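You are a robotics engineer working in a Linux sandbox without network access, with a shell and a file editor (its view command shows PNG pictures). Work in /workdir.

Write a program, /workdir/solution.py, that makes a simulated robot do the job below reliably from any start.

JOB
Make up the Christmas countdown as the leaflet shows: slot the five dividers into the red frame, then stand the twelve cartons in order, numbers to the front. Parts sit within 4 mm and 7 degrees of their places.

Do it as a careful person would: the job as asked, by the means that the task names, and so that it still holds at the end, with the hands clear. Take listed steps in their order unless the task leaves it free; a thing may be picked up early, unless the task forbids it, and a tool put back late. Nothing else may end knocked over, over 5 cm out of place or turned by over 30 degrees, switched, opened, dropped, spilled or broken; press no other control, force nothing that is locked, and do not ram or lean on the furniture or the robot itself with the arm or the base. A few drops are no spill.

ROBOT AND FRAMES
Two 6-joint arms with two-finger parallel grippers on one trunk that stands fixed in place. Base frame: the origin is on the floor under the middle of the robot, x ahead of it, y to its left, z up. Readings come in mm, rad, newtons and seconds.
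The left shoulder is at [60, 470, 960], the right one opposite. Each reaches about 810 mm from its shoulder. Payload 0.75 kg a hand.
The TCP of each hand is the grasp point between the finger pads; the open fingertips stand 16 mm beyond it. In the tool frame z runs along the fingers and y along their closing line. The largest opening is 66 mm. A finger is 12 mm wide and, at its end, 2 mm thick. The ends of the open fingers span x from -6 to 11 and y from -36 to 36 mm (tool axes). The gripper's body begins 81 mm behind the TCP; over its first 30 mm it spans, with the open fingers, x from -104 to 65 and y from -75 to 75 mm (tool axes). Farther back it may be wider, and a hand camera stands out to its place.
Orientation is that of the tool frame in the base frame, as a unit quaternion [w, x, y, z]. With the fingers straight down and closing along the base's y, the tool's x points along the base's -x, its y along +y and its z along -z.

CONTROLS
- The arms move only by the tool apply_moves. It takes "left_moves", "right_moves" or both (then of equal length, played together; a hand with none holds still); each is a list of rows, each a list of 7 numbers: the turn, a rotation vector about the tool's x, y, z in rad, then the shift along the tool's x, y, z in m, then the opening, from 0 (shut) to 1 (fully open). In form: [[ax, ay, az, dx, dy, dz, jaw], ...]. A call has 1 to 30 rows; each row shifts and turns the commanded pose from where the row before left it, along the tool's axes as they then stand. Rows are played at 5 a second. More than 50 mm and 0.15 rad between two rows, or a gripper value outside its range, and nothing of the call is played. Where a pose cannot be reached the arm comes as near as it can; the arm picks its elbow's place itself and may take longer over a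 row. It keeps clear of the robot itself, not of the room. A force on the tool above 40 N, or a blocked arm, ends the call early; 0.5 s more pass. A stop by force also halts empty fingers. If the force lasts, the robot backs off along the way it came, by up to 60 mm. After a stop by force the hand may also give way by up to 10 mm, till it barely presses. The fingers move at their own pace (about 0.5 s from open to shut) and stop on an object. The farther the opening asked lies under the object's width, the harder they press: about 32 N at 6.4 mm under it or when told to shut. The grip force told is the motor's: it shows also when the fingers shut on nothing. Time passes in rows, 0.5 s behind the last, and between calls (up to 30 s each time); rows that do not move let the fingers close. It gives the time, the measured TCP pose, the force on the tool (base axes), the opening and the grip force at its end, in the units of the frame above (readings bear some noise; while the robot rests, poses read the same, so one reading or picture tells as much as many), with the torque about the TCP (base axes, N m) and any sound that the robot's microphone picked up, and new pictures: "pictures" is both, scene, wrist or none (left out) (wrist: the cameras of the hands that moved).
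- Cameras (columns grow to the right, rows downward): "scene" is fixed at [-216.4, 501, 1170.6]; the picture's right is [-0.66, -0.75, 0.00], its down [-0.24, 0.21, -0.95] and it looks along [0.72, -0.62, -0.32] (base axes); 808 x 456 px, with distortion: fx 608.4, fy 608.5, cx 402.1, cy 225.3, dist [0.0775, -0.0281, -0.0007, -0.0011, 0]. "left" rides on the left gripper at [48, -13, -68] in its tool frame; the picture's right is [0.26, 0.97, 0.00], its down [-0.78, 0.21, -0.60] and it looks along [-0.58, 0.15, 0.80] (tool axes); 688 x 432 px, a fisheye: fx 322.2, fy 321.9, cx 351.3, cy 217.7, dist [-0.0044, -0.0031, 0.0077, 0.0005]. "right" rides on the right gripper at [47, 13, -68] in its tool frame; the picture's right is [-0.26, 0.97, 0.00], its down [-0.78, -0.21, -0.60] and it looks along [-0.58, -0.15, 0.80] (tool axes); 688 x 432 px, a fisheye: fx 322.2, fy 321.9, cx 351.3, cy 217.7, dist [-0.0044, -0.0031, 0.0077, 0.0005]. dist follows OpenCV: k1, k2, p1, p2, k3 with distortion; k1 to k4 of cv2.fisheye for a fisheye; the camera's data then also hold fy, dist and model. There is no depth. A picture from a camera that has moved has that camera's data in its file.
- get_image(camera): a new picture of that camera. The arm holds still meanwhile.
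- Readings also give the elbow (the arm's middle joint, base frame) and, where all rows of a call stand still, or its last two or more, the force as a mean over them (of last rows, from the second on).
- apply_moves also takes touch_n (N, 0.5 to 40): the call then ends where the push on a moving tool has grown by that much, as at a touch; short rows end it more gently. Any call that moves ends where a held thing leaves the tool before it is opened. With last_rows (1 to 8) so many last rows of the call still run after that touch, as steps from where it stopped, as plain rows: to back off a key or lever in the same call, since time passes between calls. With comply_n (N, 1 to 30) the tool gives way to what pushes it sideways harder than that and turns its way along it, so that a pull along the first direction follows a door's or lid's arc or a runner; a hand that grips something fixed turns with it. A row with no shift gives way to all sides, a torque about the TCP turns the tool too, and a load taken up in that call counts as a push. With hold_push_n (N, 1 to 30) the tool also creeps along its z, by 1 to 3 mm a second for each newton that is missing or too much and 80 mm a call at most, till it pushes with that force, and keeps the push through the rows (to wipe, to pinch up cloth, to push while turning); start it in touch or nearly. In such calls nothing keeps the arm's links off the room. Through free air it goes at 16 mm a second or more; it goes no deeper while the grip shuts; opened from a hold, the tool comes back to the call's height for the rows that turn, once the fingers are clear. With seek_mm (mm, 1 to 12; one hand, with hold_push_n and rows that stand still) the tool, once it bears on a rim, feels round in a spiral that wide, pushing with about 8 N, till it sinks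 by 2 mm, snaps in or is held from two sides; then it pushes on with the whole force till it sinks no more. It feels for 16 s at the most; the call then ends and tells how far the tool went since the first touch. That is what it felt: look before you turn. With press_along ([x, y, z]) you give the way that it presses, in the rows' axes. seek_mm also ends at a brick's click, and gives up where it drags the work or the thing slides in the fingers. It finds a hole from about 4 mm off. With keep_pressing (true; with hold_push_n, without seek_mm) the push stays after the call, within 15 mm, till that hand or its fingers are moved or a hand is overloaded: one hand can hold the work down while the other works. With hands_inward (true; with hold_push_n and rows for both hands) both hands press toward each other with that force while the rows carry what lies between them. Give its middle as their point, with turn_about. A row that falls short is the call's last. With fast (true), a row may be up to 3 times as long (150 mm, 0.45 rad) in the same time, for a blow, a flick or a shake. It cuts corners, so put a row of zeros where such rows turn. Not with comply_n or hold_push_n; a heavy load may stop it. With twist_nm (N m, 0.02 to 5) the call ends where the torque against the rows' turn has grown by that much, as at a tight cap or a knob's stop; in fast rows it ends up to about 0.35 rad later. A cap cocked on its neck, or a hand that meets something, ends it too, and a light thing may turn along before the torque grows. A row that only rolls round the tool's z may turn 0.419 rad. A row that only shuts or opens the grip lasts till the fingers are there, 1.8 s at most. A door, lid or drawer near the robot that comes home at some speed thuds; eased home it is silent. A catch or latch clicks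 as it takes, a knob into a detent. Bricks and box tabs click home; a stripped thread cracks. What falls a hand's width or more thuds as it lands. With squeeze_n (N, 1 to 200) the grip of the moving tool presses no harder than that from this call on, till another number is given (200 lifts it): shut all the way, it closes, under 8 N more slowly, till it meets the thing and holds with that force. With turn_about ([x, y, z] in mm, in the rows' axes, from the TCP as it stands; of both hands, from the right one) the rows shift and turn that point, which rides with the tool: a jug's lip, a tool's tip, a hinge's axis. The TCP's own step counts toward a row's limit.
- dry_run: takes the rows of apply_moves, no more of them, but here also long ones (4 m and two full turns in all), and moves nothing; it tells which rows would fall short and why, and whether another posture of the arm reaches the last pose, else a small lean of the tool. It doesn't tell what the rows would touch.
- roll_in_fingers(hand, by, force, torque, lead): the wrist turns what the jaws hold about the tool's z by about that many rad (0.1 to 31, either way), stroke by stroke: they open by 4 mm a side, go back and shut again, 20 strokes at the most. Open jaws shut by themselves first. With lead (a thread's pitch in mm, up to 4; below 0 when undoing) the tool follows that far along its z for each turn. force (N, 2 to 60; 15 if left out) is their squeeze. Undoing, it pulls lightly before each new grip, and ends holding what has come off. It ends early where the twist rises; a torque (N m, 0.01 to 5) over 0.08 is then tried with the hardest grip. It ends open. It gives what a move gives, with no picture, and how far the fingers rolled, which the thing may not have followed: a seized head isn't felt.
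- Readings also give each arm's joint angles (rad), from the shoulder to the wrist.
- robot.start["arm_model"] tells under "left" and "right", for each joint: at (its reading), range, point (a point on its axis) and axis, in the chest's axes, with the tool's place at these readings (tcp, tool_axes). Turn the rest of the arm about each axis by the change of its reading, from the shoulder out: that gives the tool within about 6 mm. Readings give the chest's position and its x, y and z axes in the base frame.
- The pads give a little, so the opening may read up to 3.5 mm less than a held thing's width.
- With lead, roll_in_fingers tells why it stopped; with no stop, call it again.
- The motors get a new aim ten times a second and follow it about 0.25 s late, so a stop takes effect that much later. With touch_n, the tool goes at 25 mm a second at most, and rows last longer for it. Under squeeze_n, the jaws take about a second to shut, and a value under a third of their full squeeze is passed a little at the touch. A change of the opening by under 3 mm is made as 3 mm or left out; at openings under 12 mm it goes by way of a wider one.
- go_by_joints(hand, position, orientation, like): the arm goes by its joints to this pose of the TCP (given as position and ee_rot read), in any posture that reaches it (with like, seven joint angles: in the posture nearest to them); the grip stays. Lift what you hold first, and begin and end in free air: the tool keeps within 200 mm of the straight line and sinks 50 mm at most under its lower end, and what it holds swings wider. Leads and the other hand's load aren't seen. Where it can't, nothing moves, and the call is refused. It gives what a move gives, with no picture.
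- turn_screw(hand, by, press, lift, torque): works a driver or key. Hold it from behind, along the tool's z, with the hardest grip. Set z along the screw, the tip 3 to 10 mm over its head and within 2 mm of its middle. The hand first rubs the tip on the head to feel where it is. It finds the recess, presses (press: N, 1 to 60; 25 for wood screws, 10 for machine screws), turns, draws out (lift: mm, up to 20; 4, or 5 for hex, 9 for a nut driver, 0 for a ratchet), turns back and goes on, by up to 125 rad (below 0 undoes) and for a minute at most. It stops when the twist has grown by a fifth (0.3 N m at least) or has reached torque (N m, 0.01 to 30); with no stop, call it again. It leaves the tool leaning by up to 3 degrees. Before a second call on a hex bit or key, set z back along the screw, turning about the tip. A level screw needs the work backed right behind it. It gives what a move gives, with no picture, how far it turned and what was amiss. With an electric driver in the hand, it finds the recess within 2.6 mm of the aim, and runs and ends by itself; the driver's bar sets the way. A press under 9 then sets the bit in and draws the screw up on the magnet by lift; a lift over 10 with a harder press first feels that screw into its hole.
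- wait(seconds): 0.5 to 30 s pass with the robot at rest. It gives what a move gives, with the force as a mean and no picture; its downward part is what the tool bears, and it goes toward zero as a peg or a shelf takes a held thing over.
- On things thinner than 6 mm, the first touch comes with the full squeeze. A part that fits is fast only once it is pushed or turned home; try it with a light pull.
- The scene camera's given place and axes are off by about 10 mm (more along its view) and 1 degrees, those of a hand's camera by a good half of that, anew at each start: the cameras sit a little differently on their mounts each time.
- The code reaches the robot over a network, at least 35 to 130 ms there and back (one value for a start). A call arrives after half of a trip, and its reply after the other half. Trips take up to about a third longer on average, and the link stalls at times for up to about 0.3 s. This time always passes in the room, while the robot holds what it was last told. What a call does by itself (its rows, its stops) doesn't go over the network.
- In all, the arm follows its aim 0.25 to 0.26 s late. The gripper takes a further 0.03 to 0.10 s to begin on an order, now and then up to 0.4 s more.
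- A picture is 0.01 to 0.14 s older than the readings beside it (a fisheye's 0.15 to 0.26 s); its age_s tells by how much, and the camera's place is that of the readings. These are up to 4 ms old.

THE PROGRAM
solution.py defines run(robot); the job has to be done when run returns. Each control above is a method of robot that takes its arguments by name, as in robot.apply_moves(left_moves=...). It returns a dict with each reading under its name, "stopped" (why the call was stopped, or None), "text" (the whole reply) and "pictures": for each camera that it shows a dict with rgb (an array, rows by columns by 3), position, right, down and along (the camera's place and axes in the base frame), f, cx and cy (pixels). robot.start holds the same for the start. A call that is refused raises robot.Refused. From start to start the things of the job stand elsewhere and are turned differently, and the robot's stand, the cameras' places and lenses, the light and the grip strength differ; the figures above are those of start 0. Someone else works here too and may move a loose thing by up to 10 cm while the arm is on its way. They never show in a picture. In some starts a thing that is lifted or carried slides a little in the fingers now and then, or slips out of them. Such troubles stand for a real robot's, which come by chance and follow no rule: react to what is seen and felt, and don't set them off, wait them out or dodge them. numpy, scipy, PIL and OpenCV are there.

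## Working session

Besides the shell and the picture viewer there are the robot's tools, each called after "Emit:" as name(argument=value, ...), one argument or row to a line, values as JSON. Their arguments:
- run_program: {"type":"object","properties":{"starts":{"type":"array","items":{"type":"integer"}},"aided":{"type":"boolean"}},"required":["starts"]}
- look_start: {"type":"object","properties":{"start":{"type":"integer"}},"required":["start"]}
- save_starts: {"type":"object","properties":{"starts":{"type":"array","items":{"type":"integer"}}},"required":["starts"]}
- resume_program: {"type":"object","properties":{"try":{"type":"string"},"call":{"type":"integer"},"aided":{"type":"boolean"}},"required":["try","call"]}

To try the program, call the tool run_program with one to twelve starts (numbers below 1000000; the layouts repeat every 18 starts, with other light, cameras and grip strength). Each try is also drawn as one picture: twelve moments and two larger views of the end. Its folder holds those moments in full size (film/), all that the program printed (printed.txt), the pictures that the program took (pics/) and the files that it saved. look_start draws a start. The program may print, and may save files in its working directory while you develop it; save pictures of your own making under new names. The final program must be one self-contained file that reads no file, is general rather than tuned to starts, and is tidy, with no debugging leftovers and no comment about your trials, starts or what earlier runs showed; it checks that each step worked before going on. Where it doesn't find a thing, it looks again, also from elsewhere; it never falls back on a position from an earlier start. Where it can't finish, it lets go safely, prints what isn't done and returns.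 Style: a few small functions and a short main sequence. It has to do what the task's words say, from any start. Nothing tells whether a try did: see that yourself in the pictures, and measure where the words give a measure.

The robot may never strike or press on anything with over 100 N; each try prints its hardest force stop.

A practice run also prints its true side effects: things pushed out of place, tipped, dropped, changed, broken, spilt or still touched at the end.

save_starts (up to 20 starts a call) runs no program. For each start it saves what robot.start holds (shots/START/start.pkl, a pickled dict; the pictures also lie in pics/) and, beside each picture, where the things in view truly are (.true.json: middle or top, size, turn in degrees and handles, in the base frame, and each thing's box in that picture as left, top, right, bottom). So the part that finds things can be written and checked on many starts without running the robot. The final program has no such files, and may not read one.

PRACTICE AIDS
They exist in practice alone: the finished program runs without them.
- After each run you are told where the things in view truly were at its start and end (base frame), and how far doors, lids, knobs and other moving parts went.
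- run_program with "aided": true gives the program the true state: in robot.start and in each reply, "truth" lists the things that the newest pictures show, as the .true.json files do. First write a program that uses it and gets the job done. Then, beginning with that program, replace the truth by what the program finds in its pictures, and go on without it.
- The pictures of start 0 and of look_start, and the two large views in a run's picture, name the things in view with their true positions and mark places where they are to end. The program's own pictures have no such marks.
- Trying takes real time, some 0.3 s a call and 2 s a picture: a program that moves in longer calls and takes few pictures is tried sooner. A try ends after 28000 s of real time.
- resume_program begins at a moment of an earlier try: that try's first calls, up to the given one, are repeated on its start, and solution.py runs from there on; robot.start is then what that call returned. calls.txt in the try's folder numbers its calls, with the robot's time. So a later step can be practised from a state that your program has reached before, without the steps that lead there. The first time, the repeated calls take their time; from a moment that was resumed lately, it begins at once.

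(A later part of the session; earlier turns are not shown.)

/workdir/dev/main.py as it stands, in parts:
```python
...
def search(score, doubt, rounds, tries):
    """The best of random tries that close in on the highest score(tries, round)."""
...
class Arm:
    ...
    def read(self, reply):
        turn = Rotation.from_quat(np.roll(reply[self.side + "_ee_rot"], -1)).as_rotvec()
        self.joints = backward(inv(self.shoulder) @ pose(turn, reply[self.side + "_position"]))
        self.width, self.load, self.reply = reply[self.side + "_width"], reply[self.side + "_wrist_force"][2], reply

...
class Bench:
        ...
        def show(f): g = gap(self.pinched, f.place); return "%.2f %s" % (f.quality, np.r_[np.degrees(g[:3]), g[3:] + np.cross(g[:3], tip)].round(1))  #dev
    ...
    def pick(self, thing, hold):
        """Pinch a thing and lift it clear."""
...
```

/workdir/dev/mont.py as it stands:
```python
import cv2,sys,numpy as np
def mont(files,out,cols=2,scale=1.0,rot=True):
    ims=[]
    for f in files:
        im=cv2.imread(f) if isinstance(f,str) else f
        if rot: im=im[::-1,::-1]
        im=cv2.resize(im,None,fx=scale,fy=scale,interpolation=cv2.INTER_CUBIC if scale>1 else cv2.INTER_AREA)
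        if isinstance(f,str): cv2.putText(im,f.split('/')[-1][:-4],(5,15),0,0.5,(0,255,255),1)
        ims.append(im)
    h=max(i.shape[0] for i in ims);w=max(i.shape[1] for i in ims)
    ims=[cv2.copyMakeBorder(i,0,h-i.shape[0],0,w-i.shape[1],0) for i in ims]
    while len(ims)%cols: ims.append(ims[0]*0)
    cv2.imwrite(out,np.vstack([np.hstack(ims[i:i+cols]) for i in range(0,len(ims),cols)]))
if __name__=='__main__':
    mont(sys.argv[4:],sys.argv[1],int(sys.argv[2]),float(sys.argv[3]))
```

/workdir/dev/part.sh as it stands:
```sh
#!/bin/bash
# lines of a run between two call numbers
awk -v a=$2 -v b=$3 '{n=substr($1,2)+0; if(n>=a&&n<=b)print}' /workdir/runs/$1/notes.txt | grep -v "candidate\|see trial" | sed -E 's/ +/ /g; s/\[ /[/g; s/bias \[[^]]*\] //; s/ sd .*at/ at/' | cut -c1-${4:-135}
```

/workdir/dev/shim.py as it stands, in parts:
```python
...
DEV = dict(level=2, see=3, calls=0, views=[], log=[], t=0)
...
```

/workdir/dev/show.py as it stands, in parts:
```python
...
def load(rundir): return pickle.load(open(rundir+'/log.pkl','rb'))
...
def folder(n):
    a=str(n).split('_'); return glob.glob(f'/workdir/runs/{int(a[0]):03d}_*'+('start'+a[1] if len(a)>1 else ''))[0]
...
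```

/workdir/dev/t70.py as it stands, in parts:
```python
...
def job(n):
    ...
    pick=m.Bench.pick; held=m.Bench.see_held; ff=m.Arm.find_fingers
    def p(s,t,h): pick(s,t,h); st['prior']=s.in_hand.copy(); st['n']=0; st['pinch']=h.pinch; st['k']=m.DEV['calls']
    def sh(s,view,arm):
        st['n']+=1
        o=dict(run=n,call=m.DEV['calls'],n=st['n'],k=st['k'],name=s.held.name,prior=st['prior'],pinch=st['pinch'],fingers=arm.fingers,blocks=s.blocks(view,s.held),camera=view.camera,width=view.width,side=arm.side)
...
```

```bash
cd /workdir/dev; python - <<'E'
import show,numpy as np
L=show.load(show.folder('26_504'))['log']
for i in range(126,136):
    n,k,r=L[i]; print(i,n,len(k.get('right_moves',[])),r['right_position'],r['right_wrist_force'],r['right_moment'],np.round(r['right_joint angles'],3),r['right_width'])
for i in (130,131): print([l for l in L[i][2]['text'].splitlines() if not l.startswith(('left_','right_','chest'))]); print(np.round(np.array(L[i][1]['right_moves'])*[1,1,1,1000,1000,1000,1],3))
E
bash part.sh 026_start504 212 290 200 | head -90
```

```text
126 apply_moves 3 [432.0, -2.6, 794.5] [-10.5, -14.8, 3.3] [-0.25, 0.08, -0.02] [ 0.946  1.145  0.     0.553 -0.141  1.44   2.536] 22.3
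127 apply_moves 3 [432.4, -2.2, 786.6] [-14.5, -18.0, 2.0] [-0.2, 0.03, -0.03] [ 0.946  1.162  0.     0.543 -0.141  1.435  2.536] 22.3
128 apply_moves 3 [431.9, -2.5, 779.3] [7.7, 11.3, 1.1] [-0.23, 0.1, -0.02] [ 0.944  1.161  0.     0.569 -0.141  1.403  2.536] 22.3
129 apply_moves 3 [431.6, -2.6, 779.3] [-11.1, -15.4, 0.3] [0.25, 0.12, 0.05] [ 0.946  1.162  0.     0.567 -0.141  1.405  2.532] 2.0
130 apply_moves 4 [429.9, -4.8, 779.2] [12.3, 16.1, 0.6] [-0.23, 0.4, -0.04] [ 0.944  1.148  0.     0.593 -0.134  1.4    2.527] 2.0
131 apply_moves 13 [423.6, -11.0, 789.3] [-3.9, -5.2, 0.2] [-0.07, 0.12, -0.03] [ 0.942  1.154  0.     0.55  -0.122  1.492  2.505] 2.0
132 apply_moves 30 [463.9, -74.6, 931.8] [12.5, 12.5, -1.0] [-0.27, 0.1, 0.01] [ 0.77   0.478  0.     1.389  0.019  0.822 -0.026] 1.7
133 apply_moves 2 [463.7, -74.5, 931.9] [6.5, 7.9, -2.9] [0.0, -0.14, -0.02] [ 0.77   0.478  0.     1.389  0.021  0.822 -0.038] 1.7
134 apply_moves 1 [463.7, -74.6, 932.0] [7.2, 7.4, -3.4] [-0.03, -0.13, 0.0] [ 0.77   0.476  0.     1.391  0.021  0.822 -0.038] 1.7
135 apply_moves 14 [535.4, -46.4, 874.1] [-5.3, -3.9, 1.8] [-0.28, 0.1, -0.02] [ 0.695  1.014  0.     0.562  0.11   1.312 -0.937] 1.7
['time: 282.4', "right joints allow a turn about the tool's z of: [0.524, -5.585]", 'stops so far: 1, the hardest at 40 N', 'stopped in row 4 (right hand): the force on the tool passed its limit at 40 N (the readings are from after the stop); the commanded pose is now the measured one']
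[[-1.1000e-02  2.7000e-02 -4.0000e-03  2.2420e+00  2.3990e+00 -1.3585e+01
   0.0000e+00]
 [ 0.0000e+00  0.0000e+00 -0.0000e+00 -4.4000e-01  8.4400e-01 -6.9140e+00
   0.0000e+00]
 [ 0.0000e+00  0.0000e+00 -0.0000e+00 -5.0600e-01  7.8800e-01 -6.9190e+00
   0.0000e+00]
 [ 0.0000e+00  0.0000e+00  0.0000e+00  0.0000e+00  0.0000e+00  0.0000e+00
   0.0000e+00]]
['time: 284.6', "right joints allow a turn about the tool's z of: [0.524, -5.411]", 'stops so far: 2, the hardest at 40 N', 'stopped in row 9 (right hand): the force on the tool passed its limit at 40 N (the readings are from after the stop); the commanded pose is now the measured one']
[[-2.6000e-02  4.1000e-02  3.0000e-03  5.7440e+00  7.5040e+00 -2.4982e+01
   0.0000e+00]
 [-0.0000e+00  0.0000e+00  0.0000e+00 -6.0000e-03  3.2400e-01 -1.9530e+00
   0.0000e+00]
 [-1.0000e-03  1.0000e-03  0.0000e+00 -4.6000e-02  9.2200e-01 -5.7040e+00
   0.0000e+00]
 [-2.0000e-03  2.0000e-03  0.0000e+00 -1.5500e-01  1.3870e+00 -8.9990e+00
   0.0000e+00]
 [-2.0000e-03  3.0000e-03  0.0000e+00 -3.4400e-01  1.6650e+00 -1.1571e+01
   0.0000e+00]
 [-3.0000e-03  3.0000e-03  0.0000e+00 -5.8900e-01  1.7400e+00 -1.3208e+01
   0.0000e+00]
 [-3.0000e-03  3.0000e-03  0.0000e+00 -8.3400e-01  1.6320e+00 -1.3771e+01
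   0.0000e+00]
 [-3.0000e-03  3.0000e-03  0.0000e+00 -1.0090e+00  1.3930e+00 -1.3212e+01
   0.0000e+00]
 [-2.0000e-03  3.0000e-03  0.0000e+00 -1.0500e+00  1.0810e+00 -1.1579e+01
   0.0000e+00]
 [-2.0000e-03  2.0000e-03  0.0000e+00 -9.2200e-01  7.5200e-01 -9.0080e+00
   0.0000e+00]
 [-1.0000e-03  2.0000e-03  0.0000e+00 -6.3100e-01  4.3600e-01 -5.7110e+00
   0.0000e+00]
 [-0.0000e+00  1.0000e-03  0.0000e+00 -2.2400e-01  1.4300e-01 -1.9560e+00
   0.0000e+00]
 [ 0.0000e+00  0.0000e+00  0.0000e+00  0.0000e+00  0.0000e+00  0.0000e+00
   0.0000e+00]]
[212 398] frame right 1 0.57 [0.05 -0. 0.05] [0.31 -0.3 -0.38] at [0.34 -48.63 -1.81]
[212 398] see long divider 2 0.6 [0.01 0.01 0.04] [-0.16 -0.35 -0.43]
[212 398] see long divider 2 0.6 [0.15 0.31 0.12] [-0.04 -0.2 -0.93]
[212 398] RESULT long divider 2 True 0.6 0.6 [-0.2 -0.3 -0.4] [0. 0. 0.] frame [0.3 -48.5 -1.8]
[212 398] plan short divider 1 left lean 25 along 0 cost 3 (0 + 3) direct 3 to [0. 42. 3.] twist 0
[215 409] frame left 1 0.53 [0.01 0.23 0.08] [2.02 -0.46 -0.28] at [0.35 -48.5 -1.81]
[215 409] see short divider 1 0.21 [-0. 0.69 1.42] [-9.3 -0.12 0.1 ]
[217 412] ease 31.2 [-1.6 1.5 -4.4 -0.1] fz 4.2 elbow 1.83
[218 413] ease 25.2 [1.2 -0.1 -1.7 -0.2] fz 3.0 elbow 1.83
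[219 414] ease 19.2 [-0.6 -0.4 -3.1 -0.1] fz 2.9 elbow 1.83
[220 415] ease 19.2 [-0.7 -0.4 -3.3 -0.1] fz 1.4 elbow 1.83
[221 416] ease 19.2 [-0.7 -0.4 -3.4 -0.1] fz 1.6 elbow 1.83
[222 418] pinched 1.7 lean 25.0 along -0.6 height 15.8 lateral -1.3
[225 426] in hand 0.31 [0. -0.2 0.1 -0.2 -0.3 0.1] 0.33 [-0.2 -0.3 0.1 -0.3 -0.5 0.6] shift 0.8
[225 426] frame left 1 0.62 [-0.09 -0.12 0.31] [1.67 2.51 2.09] at [0.39 -48.8 -1.97]
[227 429] ease 40.0 [-2.4 1.6 -5.8 -0.1] fz 2.7 elbow 0.70
[228 430] in hand 0.33 [0. -0.3 0.1 -0.2 -0.3 0.1] 0.34 [-0.2 -0.3 0.1 -0.2 -0.5 0.4] shift 0.6
[228 430] frame left 1 0.66 [0.1 -0.03 0.11] [0.38 1.05 1.33] at [0.48 -49.36 -2.37]
[229 431] ease 36.0 [0.6 -0.9 -2.1 -0.1] fz 2.6 elbow 0.70
[230 432] ease 33.5 [0.5 -0.9 -1.2 -0.1] fz 2.4 elbow 0.71
[231 433] ease 32.5 [0.7 -0.7 -0.5 0.1] fz 3.0 elbow 0.71
[232 434] ease 27.5 [-0.2 -0. -1.3 -0.1] fz 3.6 elbow 0.72
[233 435] ease 25.9 [0.1 -0.2 -0.2 -0.2] fz 3.6 elbow 0.73
[234 436] ease 24.6 [-0.6 0.4 0.4 -0.2] fz 4.0 elbow 0.74
[235 437] ease 21.8 [-0.5 0.3 1.7 -0.2] fz 5.3 elbow 0.73
[236 438] ease 19.7 [0.9 -1. 5.7 -0.3] fz 9.7 elbow 0.73
[237 439] in hand 0.33 [-0.1 -0.6 0.2 -0.1 -0. -0.1] 0.33 [-0.3 -0.6 0.2 -0.1 -0. -0.1] shift 0.3
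[237 439] frame left 1 0.69 [-0.07 -0.06 -0.13] [1.29 0.05 -0.56] at [0.52 -49.73 -2.54]
[237 439] BLOCKED dip -0.0 end 4.0 foot 15.9 [-0.37 0.39 12.89] [-0.54 0. -0.16]
[240 444] in hand 0.33 [0.1 -0.3 0.2 -0.2 -0.3 0.2] 0.32 [-0.2 -0.4 0.1 -0.3 -0.4 0.7] shift 0.9
[240 444] frame left 1 0.7 [-0.02 0.1 -0.03] [0.65 0.4 0.54] at [0.48 -49.09 -3.51]
[242 446] ease 40.0 [-0.6 0.3 -2.9 0.1] fz 3.4 elbow 0.68
[243 447] in hand 0.33 [0. -0.2 0.1 -0.2 -0.3 0.1] 0.35 [-0.2 -0.3 0.1 -0.2 -0.5 0.4] shift 0.6
[243 447] frame left 1 0.67 [0.03 -0.01 0.03] [-0.05 0.51 0.2 ] at [0.44 -49.3 -3.86]
[244 448] ease 36.0 [-0.5 -0.5 0.6 -0.1] fz 3.5 elbow 0.69
[245 449] ease 33.5 [-0.6 -0. -3.4 -0.2] fz 1.2 elbow 0.68
[246 451] ease 26.5 [-0.8 0. -1.4 -0.1] fz 2.7 elbow 0.67
[247 452] ease 24.6 [-1. 0.5 -3.1 -0.1] fz 4.8 elbow 0.67
[248 453] ease 24.1 [-0.1 -0.6 -3.5 0. ] fz 3.2 elbow 0.69
[249 455] ease 19.4 [1.8 -1.9 6.3 -0.4] fz 7.4 elbow 0.69
[250 456] ease 19.6 [2.1 -2. 6.1 -0.4] fz 8.4 elbow 0.69
[251 457] ease 19.6 [1.9 -1.9 6. -0.4] fz 8.7 elbow 0.69
[252 458] ease 19.6 [1.9 -1.7 6. -0.3] fz 10.6 elbow 0.69
[253 458] in hand 0.32 [-0.1 -0.4 0.3 -0.1 -0.1 -0.1] 0.33 [-0.4 -0.4 0.2 -0.1 -0.2 0. ] shift 0.6
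[253 458] frame left 1 0.68 [-0.07 0.34 -0.22] [0.92 -0.58 -1.24] at [0.45 -49.42 -3.9 ]
[253 458] BLOCKED dip -0.0 end 4.0 foot 15.9 [-0.61 -0.09 12.89] [-0.5 0.13 0.23]
[256 463] in hand 0.33 [0. -0.3 0.2 -0.1 -0.3 0.1] 0.34 [-0.1 -0.3 0.2 -0.2 -0.5 0.4] shift 0.6
[256 463] frame left 1 0.7 [-0.17 0.11 -0.08] [1.65 0.34 0.13] at [0.05 -48.22 -4.9 ]
[258 466] ease 40.0 [-0.6 -0. -3. 0.2] fz 2.0 elbow 0.67
[259 466] in hand 0.33 [-0. -0.3 0.1 -0.2 -0.3 0.1] 0.33 [-0.4 -0.3 0.1 -0.2 -0.5 0.5] shift 0.8
[259 466] frame left 1 0.66 [-0.02 -0.06 0.02] [0.51 0.2 0.23] at [-0. -48.22 -5.6 ]
[260 468] ease 36.0 [-0.7 0.2 -1.6 0.1] fz 3.2 elbow 0.67
[261 469] ease 33.5 [-1.1 0.9 -4.5 0.2] fz 2.4 elbow 0.66
[262 470] ease 32.5 [-0.3 -0.3 -3.9 -0. ] fz 3.1 elbow 0.67
[263 471] ease 25.9 [-0.1 -1.1 -2.8 -0.2] fz 1.7 elbow 0.65
[264 472] ease 24.6 [0.7 -1.2 -0.8 -0.3] fz 1.8 elbow 0.66
[265 473] ease 24.1 [1.2 -1. 0.1 -0.3] fz 1.4 elbow 0.65
[266 474] ease 23.9 [0.1 0.6 -2. -0.3] fz 1.3 elbow 0.67
[267 476] ease 19.9 [0.4 0.1 4.9 -0.3] fz 6.3 elbow 0.68
[268 477] ease 19.3 [1.3 -0.6 5.8 -0.3] fz 9.4 elbow 0.68
[269 478] in hand 0.33 [-0. -0.6 0.2 -0.1 0. -0. ] 0.33 [-0. -0.6 0.1 -0.1 -0. 0. ] shift 0.0
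[269 478] frame left 1 0.67 [-0.01 0.07 -0.06] [0.74 0.09 -0.95] at [0.02 -48.27 -5.76]
[269 478] BLOCKED dip -0.0 end 4.0 foot 15.8 [-0.32 -0.23 12.78] [-0.58 -0.16 -0.22]
[272 482] in hand 0.31 [0.1 -0.3 0.2 -0.2 -0.3 0.2] 0.32 [-0.3 -0.3 0.1 -0.2 -0.4 0.7] shift 1.0
[272 482] frame left 1 0.7 [-0.14 0.24 -0.16] [0.86 0.02 -0.15] at [-0.07 -47.44 -6.41]
[274 485] ease 40.0 [-1.1 0.4 -3.3 0.1] fz 3.7 elbow 0.59
[275 486] in hand 0.33 [0. -0.2 0.1 -0.2 -0.3 0.1] 0.34 [-0. -0.3 0.1 -0.2 -0.5 0.4] shift 0.4
[275 486] frame left 1 0.67 [-0.07 -0.01 -0.04] [0.2 0.09 -0.15] at [-0.2 -47.4 -6.83]
[276 487] ease 36.0 [-0.5 -0.4 -1.5 -0.1] fz 2.7 elbow 0.59
[277 488] ease 33.5 [0.5 -1.8 -1.4 -0.1] fz 3.4 elbow 0.60
[278 489] ease 32.5 [1. -1.1 -0.4 -0.1] fz 3.9 elbow 0.59
[279 490] ease 32.0 [0.5 0. -1.6 -0.1] fz 2.4 elbow 0.60
[280 491] ease 26.7 [-0.6 0.6 -1.1 -0. ] fz 3.5 elbow 0.60
[281 492] ease 24.6 [-0.5 0.3 -0.2 -0. ] fz 3.2 elbow 0.60
[282 494] ease 21.6 [0.3 -0.6 1.8 -0. ] fz 7.0 elbow 0.60
[283 495] ease 19.4 [1. -1.1 6. -0. ] fz 8.9 elbow 0.62
[284 496] ease 19.4 [1.4 -1.2 6.1 -0. ] fz 11.0 elbow 0.61
[285 497] in hand 0.32 [-0. -0.5 0.4 -0.1 -0. -0. ] 0.32 [-0.1 -0.5 0.4 -0.1 -0. 0.1] shift 0.2
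[285 497] frame left 1 0.68 [-0. -0.04 0.03] [1.11 -0.17 -0.47] at [-0.21 -47.38 -6.89]
[285 497] BLOCKED dip -0.0 end 4.0 foot 15.6 [-0.57 -0.6 12.64] [-0.41 0.23 0.12]
[288 501] in hand 0.34 [0.1 -0.3 0.2 -0.1 -0.3 0.2] 0.32 [-0.1 -0.3 0.2 -0.2 -0.5 0.5] shift 0.5
[288 501] frame left 1 0.72 [-0.14 0.31 -0.24] [0.65 -0.08 -0.48] at [-0.16 -46.7 -7.7 ]
[290 504] ease 40.0 [-1. -0.1 -7.3 -0. ] fz 1.1 elbow 0.60
```

```bash
cd /workdir/dev; bash part.sh 026_start504 780 845 200 | head -70; python show.py 26_504 3 0.85 783 790 793 808 823 841
```

```text
[780 1208] frame left 1 0.77 [-0. -0.04 0.02] [0.51 0.14 -1.03] at [-0.26 -34.56 0.21]
[780 1208] see carton 6 (gold) 0.52 [0.39 0.03 -0.43] [-1.36 -0.88 0.2 ]
[780 1208] see carton 6 (gold) 0.53 [0.28 0.12 -0.51] [-1.42 -1.14 0.06]
[780 1208] RESULT carton 6 (gold) True 0.52 0.53 [-1.4 -0.9 0.2] [0.4 0. -0.4] frame [-0.2 -34.7 -0.2]
[780 1208] plan carton 7 (white) left lean 48 along 0 cost 18 (6 + 12) direct 18 to [0. -21. 3.] twist 0
[782 1213] frame left 1 0.59 [0.02 0.05 0.03] [0.56 -0.5 -0.23] at [-0.24 -34.68 -0.22]
[782 1213] see carton 7 (white) 0.57 [0.19 -0. 0.67] [-5.96 -3.14 0.01]
[784 1216] ease 64.4 [1.2 -0.8 0.5 0. ] fz 3.3 elbow 0.85
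[785 1217] ease 58.4 [-0.8 -0.8 -0.7 -0.2] fz 3.5 elbow 0.85
[786 1218] ease 52.4 [-1.2 -0.8 1.2 -0.3] fz 2.3 elbow 0.85
[787 1220] pinched 1.7 lean 47.9 along -0.5 height 52.4 lateral -1.0
[790 1225] in hand 0.25 [0.5 -0.2 1.1 0.1 1.2 -0.5] 0.32 [10. 1.5 -0.9 0.3 -3.9 -1.6] shift 7.5
[790 1225] SLID
[790 1225] frame left 1 0.71 [-0.03 0.01 -0.03] [-0.14 0.23 -0.08] at [-0.25 -34.79 -0.31]
[792 1228] ease 40.0 [2.1 0.7 1.5 0.4] fz -5.2 elbow 0.91
[793 1229] in hand 0.34 [0.1 0.3 0.4 -0. 0.8 0.1] 0.40 [3.3 -0.5 -1.2 -0.2 -1.3 -6.7] shift 8.5
[793 1229] SLID
[793 1229] frame left 1 0.73 [-0.03 -0. -0.03] [0.29 0.48 -0.57] at [-0.25 -34.78 -0.32]
[794 1230] ease 36.0 [-2.5 -1.9 -1.5 0. ] fz -7.6 elbow 0.97
[795 1231] ease 33.5 [-1.6 -1.7 1.1 0.3] fz -5.6 elbow 0.97
[796 1232] ease 32.5 [-1.2 -0.9 1.5 0.1] fz -5.9 elbow 0.97
[797 1233] ease 32.0 [1. 0.7 2.4 0.2] fz -2.0 elbow 0.97
[798 1234] ease 31.5 [1.1 0.6 3.2 0.2] fz -2.5 elbow 0.97
[799 1236] ease 28.8 [2. -0.3 7.3 0. ] fz -0.5 elbow 0.97
[800 1236] ease 30.0 [3.4 -0.2 5.8 0.3] fz 1.0 elbow 0.97
[801 1238] ease 29.9 [2.5 -0.7 6.4 0.3] fz 2.8 elbow 0.97
[802 1238] ease 30.2 [1.1 0.2 5.3 0.5] fz 2.5 elbow 0.97
[803 1240] ease 29.6 [0.7 0.4 2.6 0.2] fz 4.4 elbow 0.97
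[804 1241] ease 27.6 [-0.9 0.7 -0.9 0.3] fz 5.1 elbow 0.97
[805 1242] ease 24.1 [1.9 0.6 3.1 0.2] fz 2.8 elbow 0.98
[806 1243] ease 22.7 [2.5 0.1 5.7 0.5] fz 7.4 elbow 0.98
[807 1244] ease 22.5 [2.8 -0.2 5.9 0.4] fz 9.3 elbow 0.98
[808 1245] in hand 0.44 [-0.1 0.9 -0. -0.2 0.8 0.1] 0.45 [-0.3 0.9 -0.1 -0.2 1.5 0.2] shift 0.7
[808 1245] frame left 1 0.69 [0.01 -0.07 -0.03] [0.02 0.16 -0.69] at [-0.25 -34.83 -0.44]
[808 1245] BLOCKED dip -0.0 end 6.0 foot 21.9 [-1.09 1.15 18.9 ] [-0.41 0.8 0.33]
[811 1249] in hand 0.42 [-0.1 -0.2 -0.2 -0.1 0.2 -0. ] 0.42 [-0.2 -0.2 -0.3 -0.1 0.2 -0. ] shift 0.2
[811 1249] frame left 1 0 [0. 0. 0.] [0. 0. 0.] at [-0.18 -34.69 -0.94]
[811 1249] frame left 9 0 [0. 0. 0.] [0. 0. 0.] at [-0.18 -34.69 -0.94]
[813 1252] ease 40.0 [0.6 1.5 -0.7 0.5] fz 2.8 elbow 0.97
[814 1253] in hand 0.41 [-0.1 0.3 0.1 -0. 0.5 0.1] 0.40 [-0.4 0.5 0.1 0. 0.7 0.1] shift 0.3
[814 1253] frame left 1 0.62 [-0.02 -0.03 -0. ] [-0.13 0.15 0.29] at [-0.18 -34.69 -0.94]
[815 1254] ease 36.0 [-0.5 1.3 -2.4 0.2] fz 4.9 elbow 0.97
[816 1255] ease 33.5 [0. 1.3 -2.2 0.2] fz 3.7 elbow 0.97
[817 1256] ease 32.5 [-0.1 0.6 -2.8 0. ] fz 4.4 elbow 0.97
[818 1258] ease 26.4 [-0.2 0. -0.5 -0. ] fz 4.2 elbow 0.97
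[819 1259] ease 23.1 [3.9 -1.9 5.2 0.5] fz 4.2 elbow 0.98
[820 1260] ease 22.7 [3.8 -1.6 5.8 0.7] fz 5.7 elbow 0.98
[821 1261] ease 22.6 [3.4 0.3 4.8 0.4] fz 6.4 elbow 0.98
[822 1263] ease 22.1 [3.5 3.7 3.2 0.3] fz 8.4 elbow 0.98
[823 1263] in hand 0.19 [-0.5 1.7 -1.1 -0.2 -0.2 0. ] 0.30 [-2.6 1.6 -1.5 0. -1.1 -0.1] shift 3.4
[823 1263] SLID
[823 1263] frame left 1 0.69 [-0.02 0.08 -0.01] [0.07 0.04 -0.59] at [-0.16 -34.65 -0.79]
[823 1263] BLOCKED dip -0.0 end 6.0 foot 18.3 [-0.4 0.75 15.35] [-2.64 1.76 -1.39]
[826 1268] in hand 0.24 [0. -1. 0.1 0. -0. 0. ] 0.27 [1.5 -1.3 -0.4 0.1 -1.6 -0.6] shift 2.0
[826 1268] frame left 1 0.51 [-0.02 0.03 0.01] [0.18 0.13 0.18] at [-0.24 -34.72 -1.27]
[828 1271] ease 40.0 [1. -0.6 1. 0. ] fz 3.6 elbow 0.99
[829 1272] in hand 0.18 [-0.1 -0.9 0. 0.2 -0.7 -0. ] 0.26 [0.5 -0.8 -1.1 0.3 -2.3 -0.6] shift 1.9
[829 1272] SLID
[829 1272] frame left 1 0.72 [-0.03 0.08 -0.02] [0.06 0.2 -0.47] at [-0.25 -34.82 -1.22]
[830 1273] ease 36.0 [2.6 -0.4 -2.2 0.2] fz 0.3 elbow 1.02
[831 1274] ease 33.5 [2.6 -1. 1.2 0.1] fz 1.1 elbow 1.02
[832 1275] ease 32.5 [-0.6 -0.4 1.9 0.2] fz 3.7 elbow 1.03
[833 1276] ease 28.7 [0.3 -0.2 3. 0.1] fz 2.0 elbow 1.02
[834 1277] ease 27.2 [0.7 0.2 1.8 0.3] fz 3.7 elbow 1.03
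[835 1279] ease 25.1 [0.2 0.5 0.5 0.4] fz 4.2 elbow 1.03
[836 1280] ease 22.3 [2.3 -0.4 2.3 0.3] fz 1.2 elbow 1.04
[837 1281] ease 20.5 [2.6 -0.6 5.9 0.4] fz 4.6 elbow 1.05
[838 1282] ease 20.4 [2.6 0.3 5.1 0.5] fz 6.6 elbow 1.04
[839 1283] ease 20.0 [2.3 1.9 4.9 0.3] fz 8.2 elbow 1.04
[840 1284] ease 19.4 [3. 1.8 5.6 0.3] fz 9.7 elbow 1.04Traceback (most recent call last):
  File "/workdir/dev/show.py", line 23, in <module>
    mont([overlay(run,V.get(c,dict(call=c)),s,not raw) for c in calls],'/workdir/dev/a.png',cols,1,False)
          ~~~~~~~^^^^^^^^^^^^^^^^^^^^^^^^^^^^^^^^^^^^^
  File "/workdir/dev/show.py", line 13, in overlay
    f=files(rundir)[v['call']]
      ~~~~~~~~~~~~~^^^^^^^^^^^
KeyError: 783
```

View /workdir/dev/a.png

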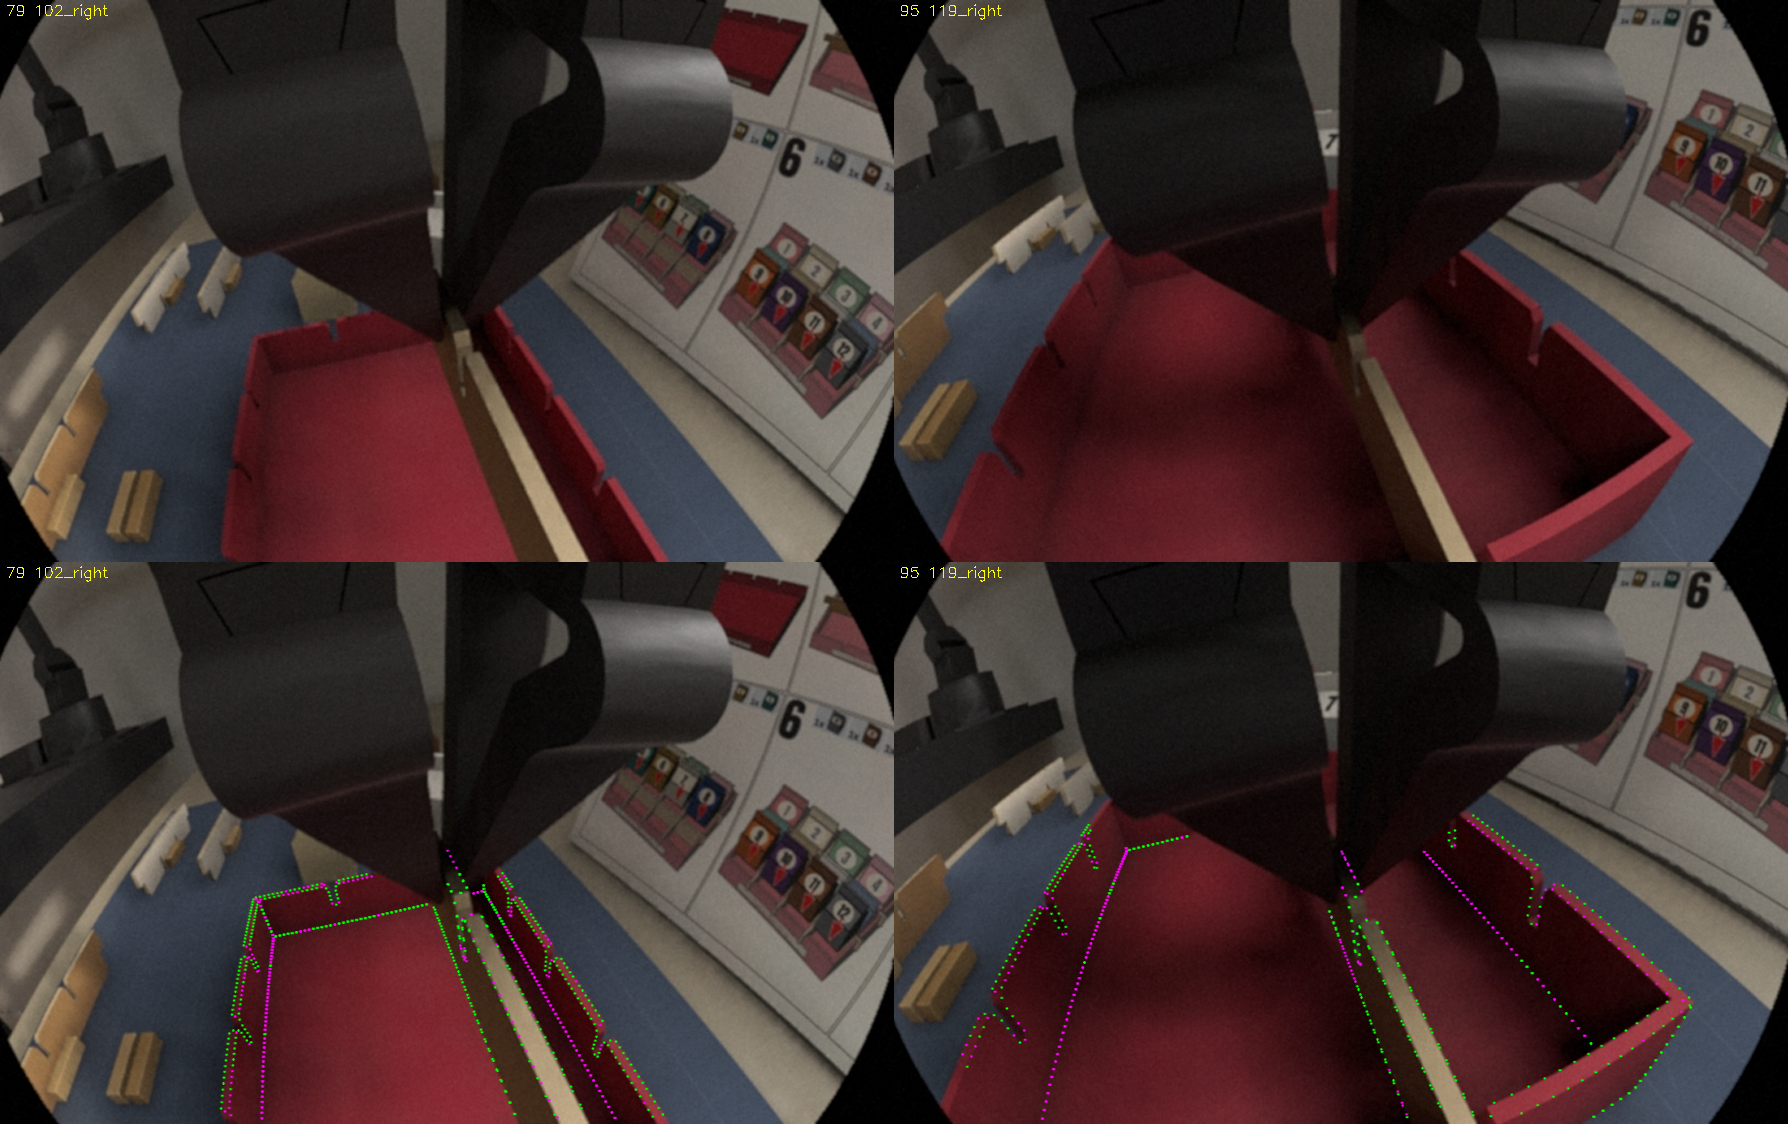

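```bash
cd /workdir/dev; python show.py 26_504 3 0.9 790 793 808 raw; cp a.png b.png; python show.py 26_504 3 0.9 790 793 808; python - <<'E'
import cv2,numpy as np
a=cv2.imread('/workdir/dev/a.png');b=cv2.imread('/workdir/dev/b.png');cv2.imwrite('/workdir/dev/a.png',np.vstack([b,a]))
E
```

```text
(no output)
```

View /workdir/dev/a.png

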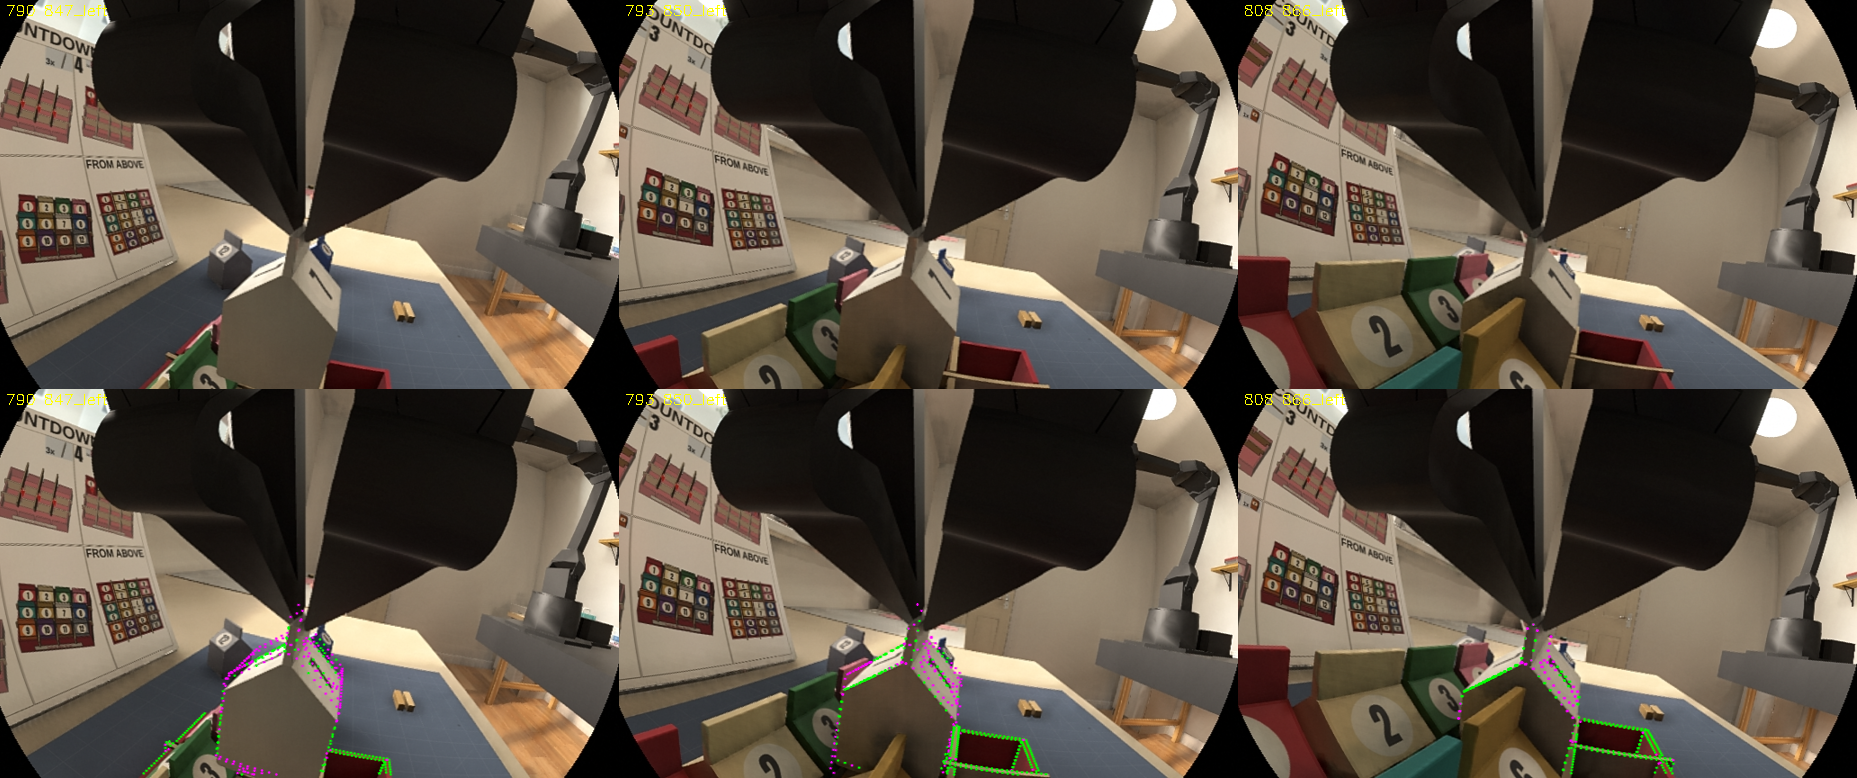

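```bash
cd /workdir/dev; (OMP_NUM_THREADS=1 timeout 500 python t70.py 26_504 26_400 26_500 26_501 26_503 26_505 2>&1 | tail); cat > t76.py <<'E'
import glob,re,numpy as np,sys
for pat in sys.argv[1:]:
    R=[];missed=0
    for f in glob.glob(f'/workdir/runs/{pat}_*/notes.txt'):
        name=''
        for l in open(f):
            if m:=re.search(r'plan (\w+)',l): name=m[1]
            if 'fingers missed' in l: missed+=1; print(f,l[:100])
            if m:=re.search(r'pinched ([\d.]+) lean (-?[\d.]+) along (-?[\d.]+) height ([\d.]+)',l):
                w,lean,al,h=map(float,m.groups()); R.append((name=='carton',w,lean,h,h-5*abs(np.sin(np.radians(lean)))))
    R=np.array(R)
    for c in (1,0):
        r=R[R[:,0]==c]; print(pat,'carton' if c else 'divider',len(r),'corner height pct',np.percentile(r[:,4],[0,5,25,50,75,95,100]).round(1),'width',np.percentile(r[:,1],[0,50,100]),'missed',missed)
E
python t76.py '02[0-3]' 026; grep -h "\] see .* divider" ../runs/026_*/notes.txt | wc -l; cat > t77.py <<'E'
import glob,re,numpy as np,sys
R=[]
for f in sum((glob.glob(f'/workdir/runs/{a}_*/notes.txt') for a in sys.argv[1:]),[]):
    L=open(f).read().splitlines(); wait=False
    for l in L:
        if m:=re.search(r'plan (\w+)',l): wait=m[1]!='slide'
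        if wait and (m:=re.search(r'\] see (\w+).* ([\d.]+) \[(.*?)\] \[(.*?)\]',l)):
            R.append((m[1],f.split('/')[3],float(m[2]),np.linalg.norm(np.array(m[4].split(),float)[:2]))); wait=False
for t in ('long','short','carton'):
    r=[x for x in R if x[0]==t]; print(t,len(r),np.percentile([x[2] for x in r],[0,2,10,50]),np.percentile([x[3] for x in r],[50,90,98,100]).round(1)); print('  ',[(x[1][1:3]+x[1][-4:],x[2],round(float(x[3]),1)) for x in sorted(r,key=lambda x:x[2]-.02*x[3])[:8]])
E
python t77.py 022 023; python t77.py 026
```

```text
26_504 0
26_400 60
26_500 60
26_501 60
26_503 60
26_505 60
02[0-3] carton 588 corner height pct [45.2 46.2 47.  47.7 48.5 49.9 51.3] width [1.7 1.9 2.2] missed 0
02[0-3] divider 244 corner height pct [ 9.1 13.3 14.4 15.1 15.7 17.1 19.3] width [1.7 1.9 3.9] missed 0
026 carton 112 corner height pct [45.5 46.4 47.1 47.9 48.8 50.  54.3] width [1.7 1.9 2. ] missed 0
026 divider 40 corner height pct [11.2 13.7 14.4 15.1 16.  17.3 17.9] width [1.7 1.9 2. ] missed 0
120
long 48 [0.33   0.3582 0.41   0.49  ] [0.6 0.9 1.3 1.6]
   [('22t309', 0.33, 0.0), ('22t310', 0.36, 0.3), ('23t400', 0.39, 0.3), ('23t410', 0.41, 0.6), ('22t310', 0.41, 0.4), ('23t409', 0.42, 0.8), ('22t309', 0.41, 0.2), ('23t404', 0.43, 1.2)]
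short 72 [0.27 0.36 0.38 0.44] [1.1 2.  2.4 2.9]
   [('23t404', 0.27, 1.0), ('22t310', 0.37, 2.4), ('23t406', 0.36, 1.7), ('22t309', 0.36, 1.1), ('23t400', 0.39, 2.3), ('23t409', 0.38, 1.7), ('23t400', 0.36, 0.6), ('23t411', 0.38, 1.4)]
carton 340 [0.06   0.3978 0.51   0.61  ] [0.8 1.7 2.5 7.5]
   [('22t304', 0.06, 7.5), ('23t407', 0.07, 7.4), ('22t303', 0.17, 7.3), ('23t409', 0.11, 3.7), ('23t401', 0.22, 6.7), ('23t403', 0.14, 2.1), ('22t304', 0.39, 1.3), ('22t310', 0.44, 2.9)]
long 16 [0.4   0.433 0.51  0.6  ] [0.5 0.9 3.5 4.6]
   [('26t504', 0.4, 4.6), ('26t505', 0.51, 0.5), ('26t505', 0.51, 0.1), ('26t411', 0.54, 0.5), ('26t400', 0.55, 0.4), ('26t501', 0.58, 0.6), ('26t503', 0.59, 0.6), ('26t500', 0.6, 0.9)]
short 24 [0.21  0.21  0.322 0.45 ] [0.7 3.2 9.  9.3]
   [('26t504', 0.21, 9.3), ('26t504', 0.21, 8.6), ('26t504', 0.35, 3.5), ('26t505', 0.31, 0.5), ('26t400', 0.42, 0.9), ('26t400', 0.44, 1.7), ('26t400', 0.42, 0.1), ('26t501', 0.47, 2.1)]
carton 116 [0.09  0.13  0.525 0.605] [0.7 2.3 8.1 9.1]
   [('26t505', 0.09, 7.9), ('26t501', 0.13, 9.0), ('26t400', 0.13, 5.7), ('26t500', 0.11, 2.5), ('26t504', 0.59, 9.1), ('26t505', 0.42, 0.2), ('26t500', 0.44, 0.2), ('26t504', 0.57, 6.7)]
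```

```bash
cd /workdir/dev; rm hv/26_504.pkl; python - <<'E'
s=open('t70.py').read()
s=s.replace("def p(s,t,h): pick(s,t,h); st['prior']=s.in_hand.copy(); st['n']=0; st['pinch']=h.pinch; st['k']=m.DEV['calls']","def p(s,t,h):\n        try: pick(s,t,h)\n        finally: st.update(prior=s.in_hand,n=0,pinch=h.pinch,k=m.DEV['calls'])")
open('t70.py','w').write(s)
E
(OMP_NUM_THREADS=1 timeout 500 python t70.py 26_504 22_306 2>&1 | tail); grep -B7 -A6 -E "pinched .* height 5[3-9]" ../runs/026_*/notes.txt | cut -c14-170 | head -60
```

```text
22_306 57
26_504 117
tart400/notes.txt-[655 1079] RESULT carton 11 (brown) True 0.52 0.53 [ 1.  -0.8 -0.1] [0.3 0.5 0.4] frame [-0.2 -0.4  0.8]
tart400/notes.txt-[655 1079] plan carton 12 (grey) right lean 42 along 0 cost 4 (2 + 3) direct 4 to [-42. -63.   3.] twist 180
tart400/notes.txt-[658 1091] frame right 1 0.72 [-0.02 -0.01 -0.02] [0.05 0.02 0.25] sd [1.06 0.84 0.95] [0.19 0.4  0.25] at [-0.23 -0.41  0.83]
tart400/notes.txt-[658 1091] see carton 12 (grey) 0.57 [ 0.06  0.14 -0.07] [-0.44  0.07  0.04]
tart400/notes.txt-[660 1094]    ease 64.3 [-1.5 -0.6 -2.6  0. ] bias [0. 1. 0. 0. 1. 1.] fz 3.1 elbow 0.95
tart400/notes.txt-[661 1095]    ease 58.3 [-0.1 -0.6 -2.   0.1] bias [ 1.  1.  0. -0. -5. -3.] fz 4.0 elbow 0.94
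tart400/notes.txt-[662 1096]    ease 52.3 [0.9 0.5 1.3 0.1] bias [ 2.  1.  0.  0. -6. -3.] fz 3.0 elbow 0.94
tart400/notes.txt:[663 1098] pinched 1.8 lean 42.0 along -0.8 height 53.3 lateral -1.0
tart400/notes.txt-[666 1103] in hand 0.66 [-0.2 -0.1 -0.   0.1  0.   0.1] 0.66 [-0.2 -0.1 -0.   0.1  0.1  0.2] shift 0.1
tart400/notes.txt-[666 1103] frame right 1 0.65 [-0.07 -0.08  0.03] [-0.32  0.34 -0.16] sd [0.86 0.8  0.7 ] [0.18 0.18 0.26] at [-0.23 -0.42  0.77]
tart400/notes.txt-[668 1106]    ease 40.0 [ 0.3 -0.6 -0.5 -0.1] bias [0. 1. 0. 0. 0. 0.] fz 4.2 elbow 0.78
tart400/notes.txt-[669 1107] in hand 0.67 [-0.1 -0.1  0.   0.  -0.1  0.1] 0.68 [-0.1 -0.1  0.  -0.  -0.   0.1] shift 0.0
tart400/notes.txt-[669 1107] frame right 1 0.74 [ 0.02 -0.07 -0.  ] [0.37 0.05 0.22] sd [0.69 0.65 0.58] [0.08 0.1  0.2 ] at [-0.21 -0.52  0.81]
tart400/notes.txt-[670 1108]    ease 36.0 [-0.1  0.1  0.1  0. ] bias [ 1.  1.  0.  0. -1.  0.] fz 3.6 elbow 0.78

tart411/notes.txt-[263 448] frame right 1 0.52 [-0.02 -0.04 -0.02] [-0.33  0.33  0.04] sd [0.83 0.81 0.66] [0.49 0.21 0.52] at [-0.09  0.94 -0.56]
tart411/notes.txt-[263 448] see carton 2 (cream) 0.6 [-0.07  0.12  0.31] [-0.1  -0.12 -0.02]
tart411/notes.txt-[265 450]    ease 64.2 [1.6 0.6 3.8 0.3] bias [ 0.  3.  0. -0. -2. -1.] fz 3.7 elbow 0.80
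tart411/notes.txt-[266 451]    ease 58.2 [1.2 0.1 0.6 0.2] bias [1. 5. 0. 0. 1. 2.] fz 2.9 elbow 0.80
tart411/notes.txt-[267 452]    ease 52.2 [ 1.8 -0.   1.7  0. ] bias [1. 5. 0. 1. 5. 4.] fz 4.7 elbow 0.80
tart411/notes.txt-[268 454]    ease 52.2 [ 1.6 -0.   0.9  0. ] bias [1. 5. 0. 2. 9. 7.] fz 3.2 elbow 0.80
tart411/notes.txt-[269 454]    ease 52.2 [-0.  -0.4  0.8  0.2] bias [ 2.  5.  0.  4. 14. 10.] fz 2.9 elbow 0.80
tart411/notes.txt:[270 456] pinched 2.0 lean 42.2 along -0.9 height 53.6 lateral -0.1
tart411/notes.txt-[273 461] in hand 0.64 [-0.2  0.1 -0.1  0.  -0.7  0.3] 0.65 [-0.3  0.1 -0.1  0.  -0.7  0.3] shift 0.1
tart411/notes.txt-[273 461] frame right 1 0.55 [ 0.04 -0.01 -0.  ] [ 0.03 -0.06  0.08] sd [0.82 0.8  0.66] [0.13 0.23 0.22] at [-0.07  0.85 -0.56]
tart411/notes.txt-[275 464]    ease 40.0 [ 0.4  0.2  1.4 -0.1] bias [2. 1. 0. 1. 0. 2.] fz 3.5 elbow 0.90
tart411/notes.txt-[276 465] in hand 0.68 [-0.3 -0.   0.   0.  -0.7  0.3] 0.68 [-0.3 -0.   0.   0.  -0.7  0.3] shift 0.0
tart411/notes.txt-[276 465] frame right 1 0.59 [-0.06  0.01  0.02] [-0.    0.3   0.09] sd [0.64 0.63 0.49] [0.1  0.16 0.16] at [-0.07  0.86 -0.57]
tart411/notes.txt-[277 466]    ease 36.0 [0.1 0.2 2.2 0.1] bias [2. 2. 0. 1. 0. 2.] fz 4.6 elbow 0.90

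tart503/notes.txt-[264 432] RESULT carton 1 (red) False 0.67 0.67 [-0.5 -0.4 -0.3] [-0.1  0.2 -0.1] frame [ -0.2 -41.9  -1.2]
tart503/notes.txt-[264 432] plan carton 1 (red) left lean 35 along 0 cost 2 (1 + 1) direct 2 to [42. 63.  3.] twist 0
tart503/notes.txt-[267 444] frame left 1 0.72 [ 0.06 -0.04  0.02] [0.07 0.15 1.05] sd [0.78 0.84 0.68] [0.16 0.13 0.19] at [ -0.22 -41.88  -1.19]
tart503/notes.txt-[267 444] see carton 1 (red) 0.57 [ 0.17  0.07 -0.33] [ 0.18 -0.44 -0.42]
tart503/notes.txt-[269 447]    ease 63.2 [-0.9  0.   0.2 -0.1] bias [ 1. -0.  0.  1. -2.  2.] fz 3.8 elbow 1.26
tart503/notes.txt-[270 448]    ease 57.2 [ 0.7  1.1 -0.4  0.2] bias [ 2.  0.  0.  2. -4.  3.] fz 3.3 elbow 1.26
tart503/notes.txt-[271 449]    ease 51.2 [ 1.3 -0.   2.3  0.1] bias [ 0.  0.  0.  1. -5.  3.] fz 4.3 elbow 1.27
tart503/notes.txt:[272 451] pinched 1.8 lean 35.1 along 0.4 height 53.5 lateral 1.4
tart503/notes.txt-[275 456] in hand 0.64 [ 0.2 -0.1  0.  -0.   0.4  0.3] 0.63 [ 0.2 -0.1  0.  -0.   0.5  0.3] shift 0.0
tart503/notes.txt-[275 456] frame left 1 0.67 [0.01 0.02 0.01] [-0.24  0.02 -0.14] sd [0.82 0.78 0.7 ] [0.16 0.32 0.31] at [ -0.21 -41.91  -1.08]
tart503/notes.txt-[277 459]    ease 40.0 [-1.6  1.6 -1.9 -0. ] bias [-1.  0.  0. -0. -4.  1.] fz 2.9 elbow 0.88
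tart503/notes.txt-[278 459] in hand 0.58 [ 0.1 -0.2  0.  -0.1  0.5  0.3] 0.57 [ 0.1 -0.2 -0.  -0.1  0.5  0.3] shift 0.1
tart503/notes.txt-[278 459] frame left 1 0.79 [-0.01  0.02 -0.02] [-0.1   0.23  0.21] sd [0.64 0.62 0.57] [0.11 0.2  0.17] at [ -0.22 -41.88  -1.09]
tart503/notes.txt-[279 461]    ease 36.0 [-0.7  0.7 -4.2 -0. ] bias [ -2.   1.   0.  -1. -10.   4.] fz 2.4 elbow 0.88

tart504/notes.txt-[674 1042] frame left 1 0.63 [-0.01  0.04 -0.06] [0.15 0.15 0.6 ] sd [1.15 0.9  0.98] [0.21 0.46 0.3 ] at [  0.08 -32.74  -0.31]
tart504/notes.txt-[674 1042] see carton 4 (pink) 0.61 [ 0.22 -0.05  0.91] [-6.07 -5.37  0.39]
tart504/notes.txt-[676 1044]    ease 63.8 [ 0.4  0.3 -2.  -0.2] bias [ 0. -3.  0. -1.  6. -3.] fz -4.3 elbow 0.74
tart504/notes.txt-[677 1046]    ease 57.8 [-0.8 -0.1 -0.7  0. ] bias [ 0. -3.  0. -1.  7. -4.] fz -4.2 elbow 0.76
tart504/notes.txt-[678 1047]    ease 51.8 [ 1.  -0.5  5.  -0.1] bias [ 0. -3.  0. -1.  5. -3.] fz -1.6 elbow 0.76
tart504/notes.txt-[679 1048]    ease 51.8 [ 0.7 -1.1  5.4 -0.1] bias [ 0.  2.  0. -0.  5. -3.] fz -0.5 elbow 0.76
tart504/notes.txt-[680 1049]    ease 51.8 [ 0.7 -1.   5.5 -0.1] bias [ 1.  7.  0.  1.  5. -2.] fz 1.2 elbow 0.76
tart504/notes.txt:[681 1050] pinched 1.7 lean 35.0 along -1.0 height 57.2 lateral 0.7
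tart504/notes.txt-[684 1056] in hand 0.72 [ 0.1  0.2  0.1 -0.1  0.3  0.6] 0.71 [ 0.1  0.2  0.1 -0.1  0.4  0.7] shift 0.1
tart504/notes.txt-[684 1056] frame left 1 0.68 [ 0.04 -0.06  0.04] [ 0.13 -0.17  0.34] sd [0.95 0.94 0.9 ] [0.21 0.2  0.27] at [  0.08 -32.78  -0.17]
tart504/notes.txt-[686 1060]    ease 11.0 [ 1.1  0.2 -0.   0.2] bias [-0. -0.  0. -1.  3. -2.] fz 4.6 elbow 1.55
tart504/notes.txt-[687 1061] in hand 0.73 [ 0.1  0.1  0.1 -0.1  0.2  0.6] 0.72 [ 0.1  0.1  0.1 -0.1  0.3  0.6] shift 0.1
tart504/notes.txt-[687 1061] frame left 1 0.75 [-0.04  0.11 -0.05] [ 0.06 -0.26  0.37] sd [0.81 0.81 0.74] [0.17 0.17 0.19] at [  0.1  -32.81  -0.11]
tart504/notes.txt-[688 1062]    ease 7.0 [-0.7  1.  -2.   0.4] bias [-0. -0.  0. -1.  5. -3.] fz 2.8 elbow 1.55
```

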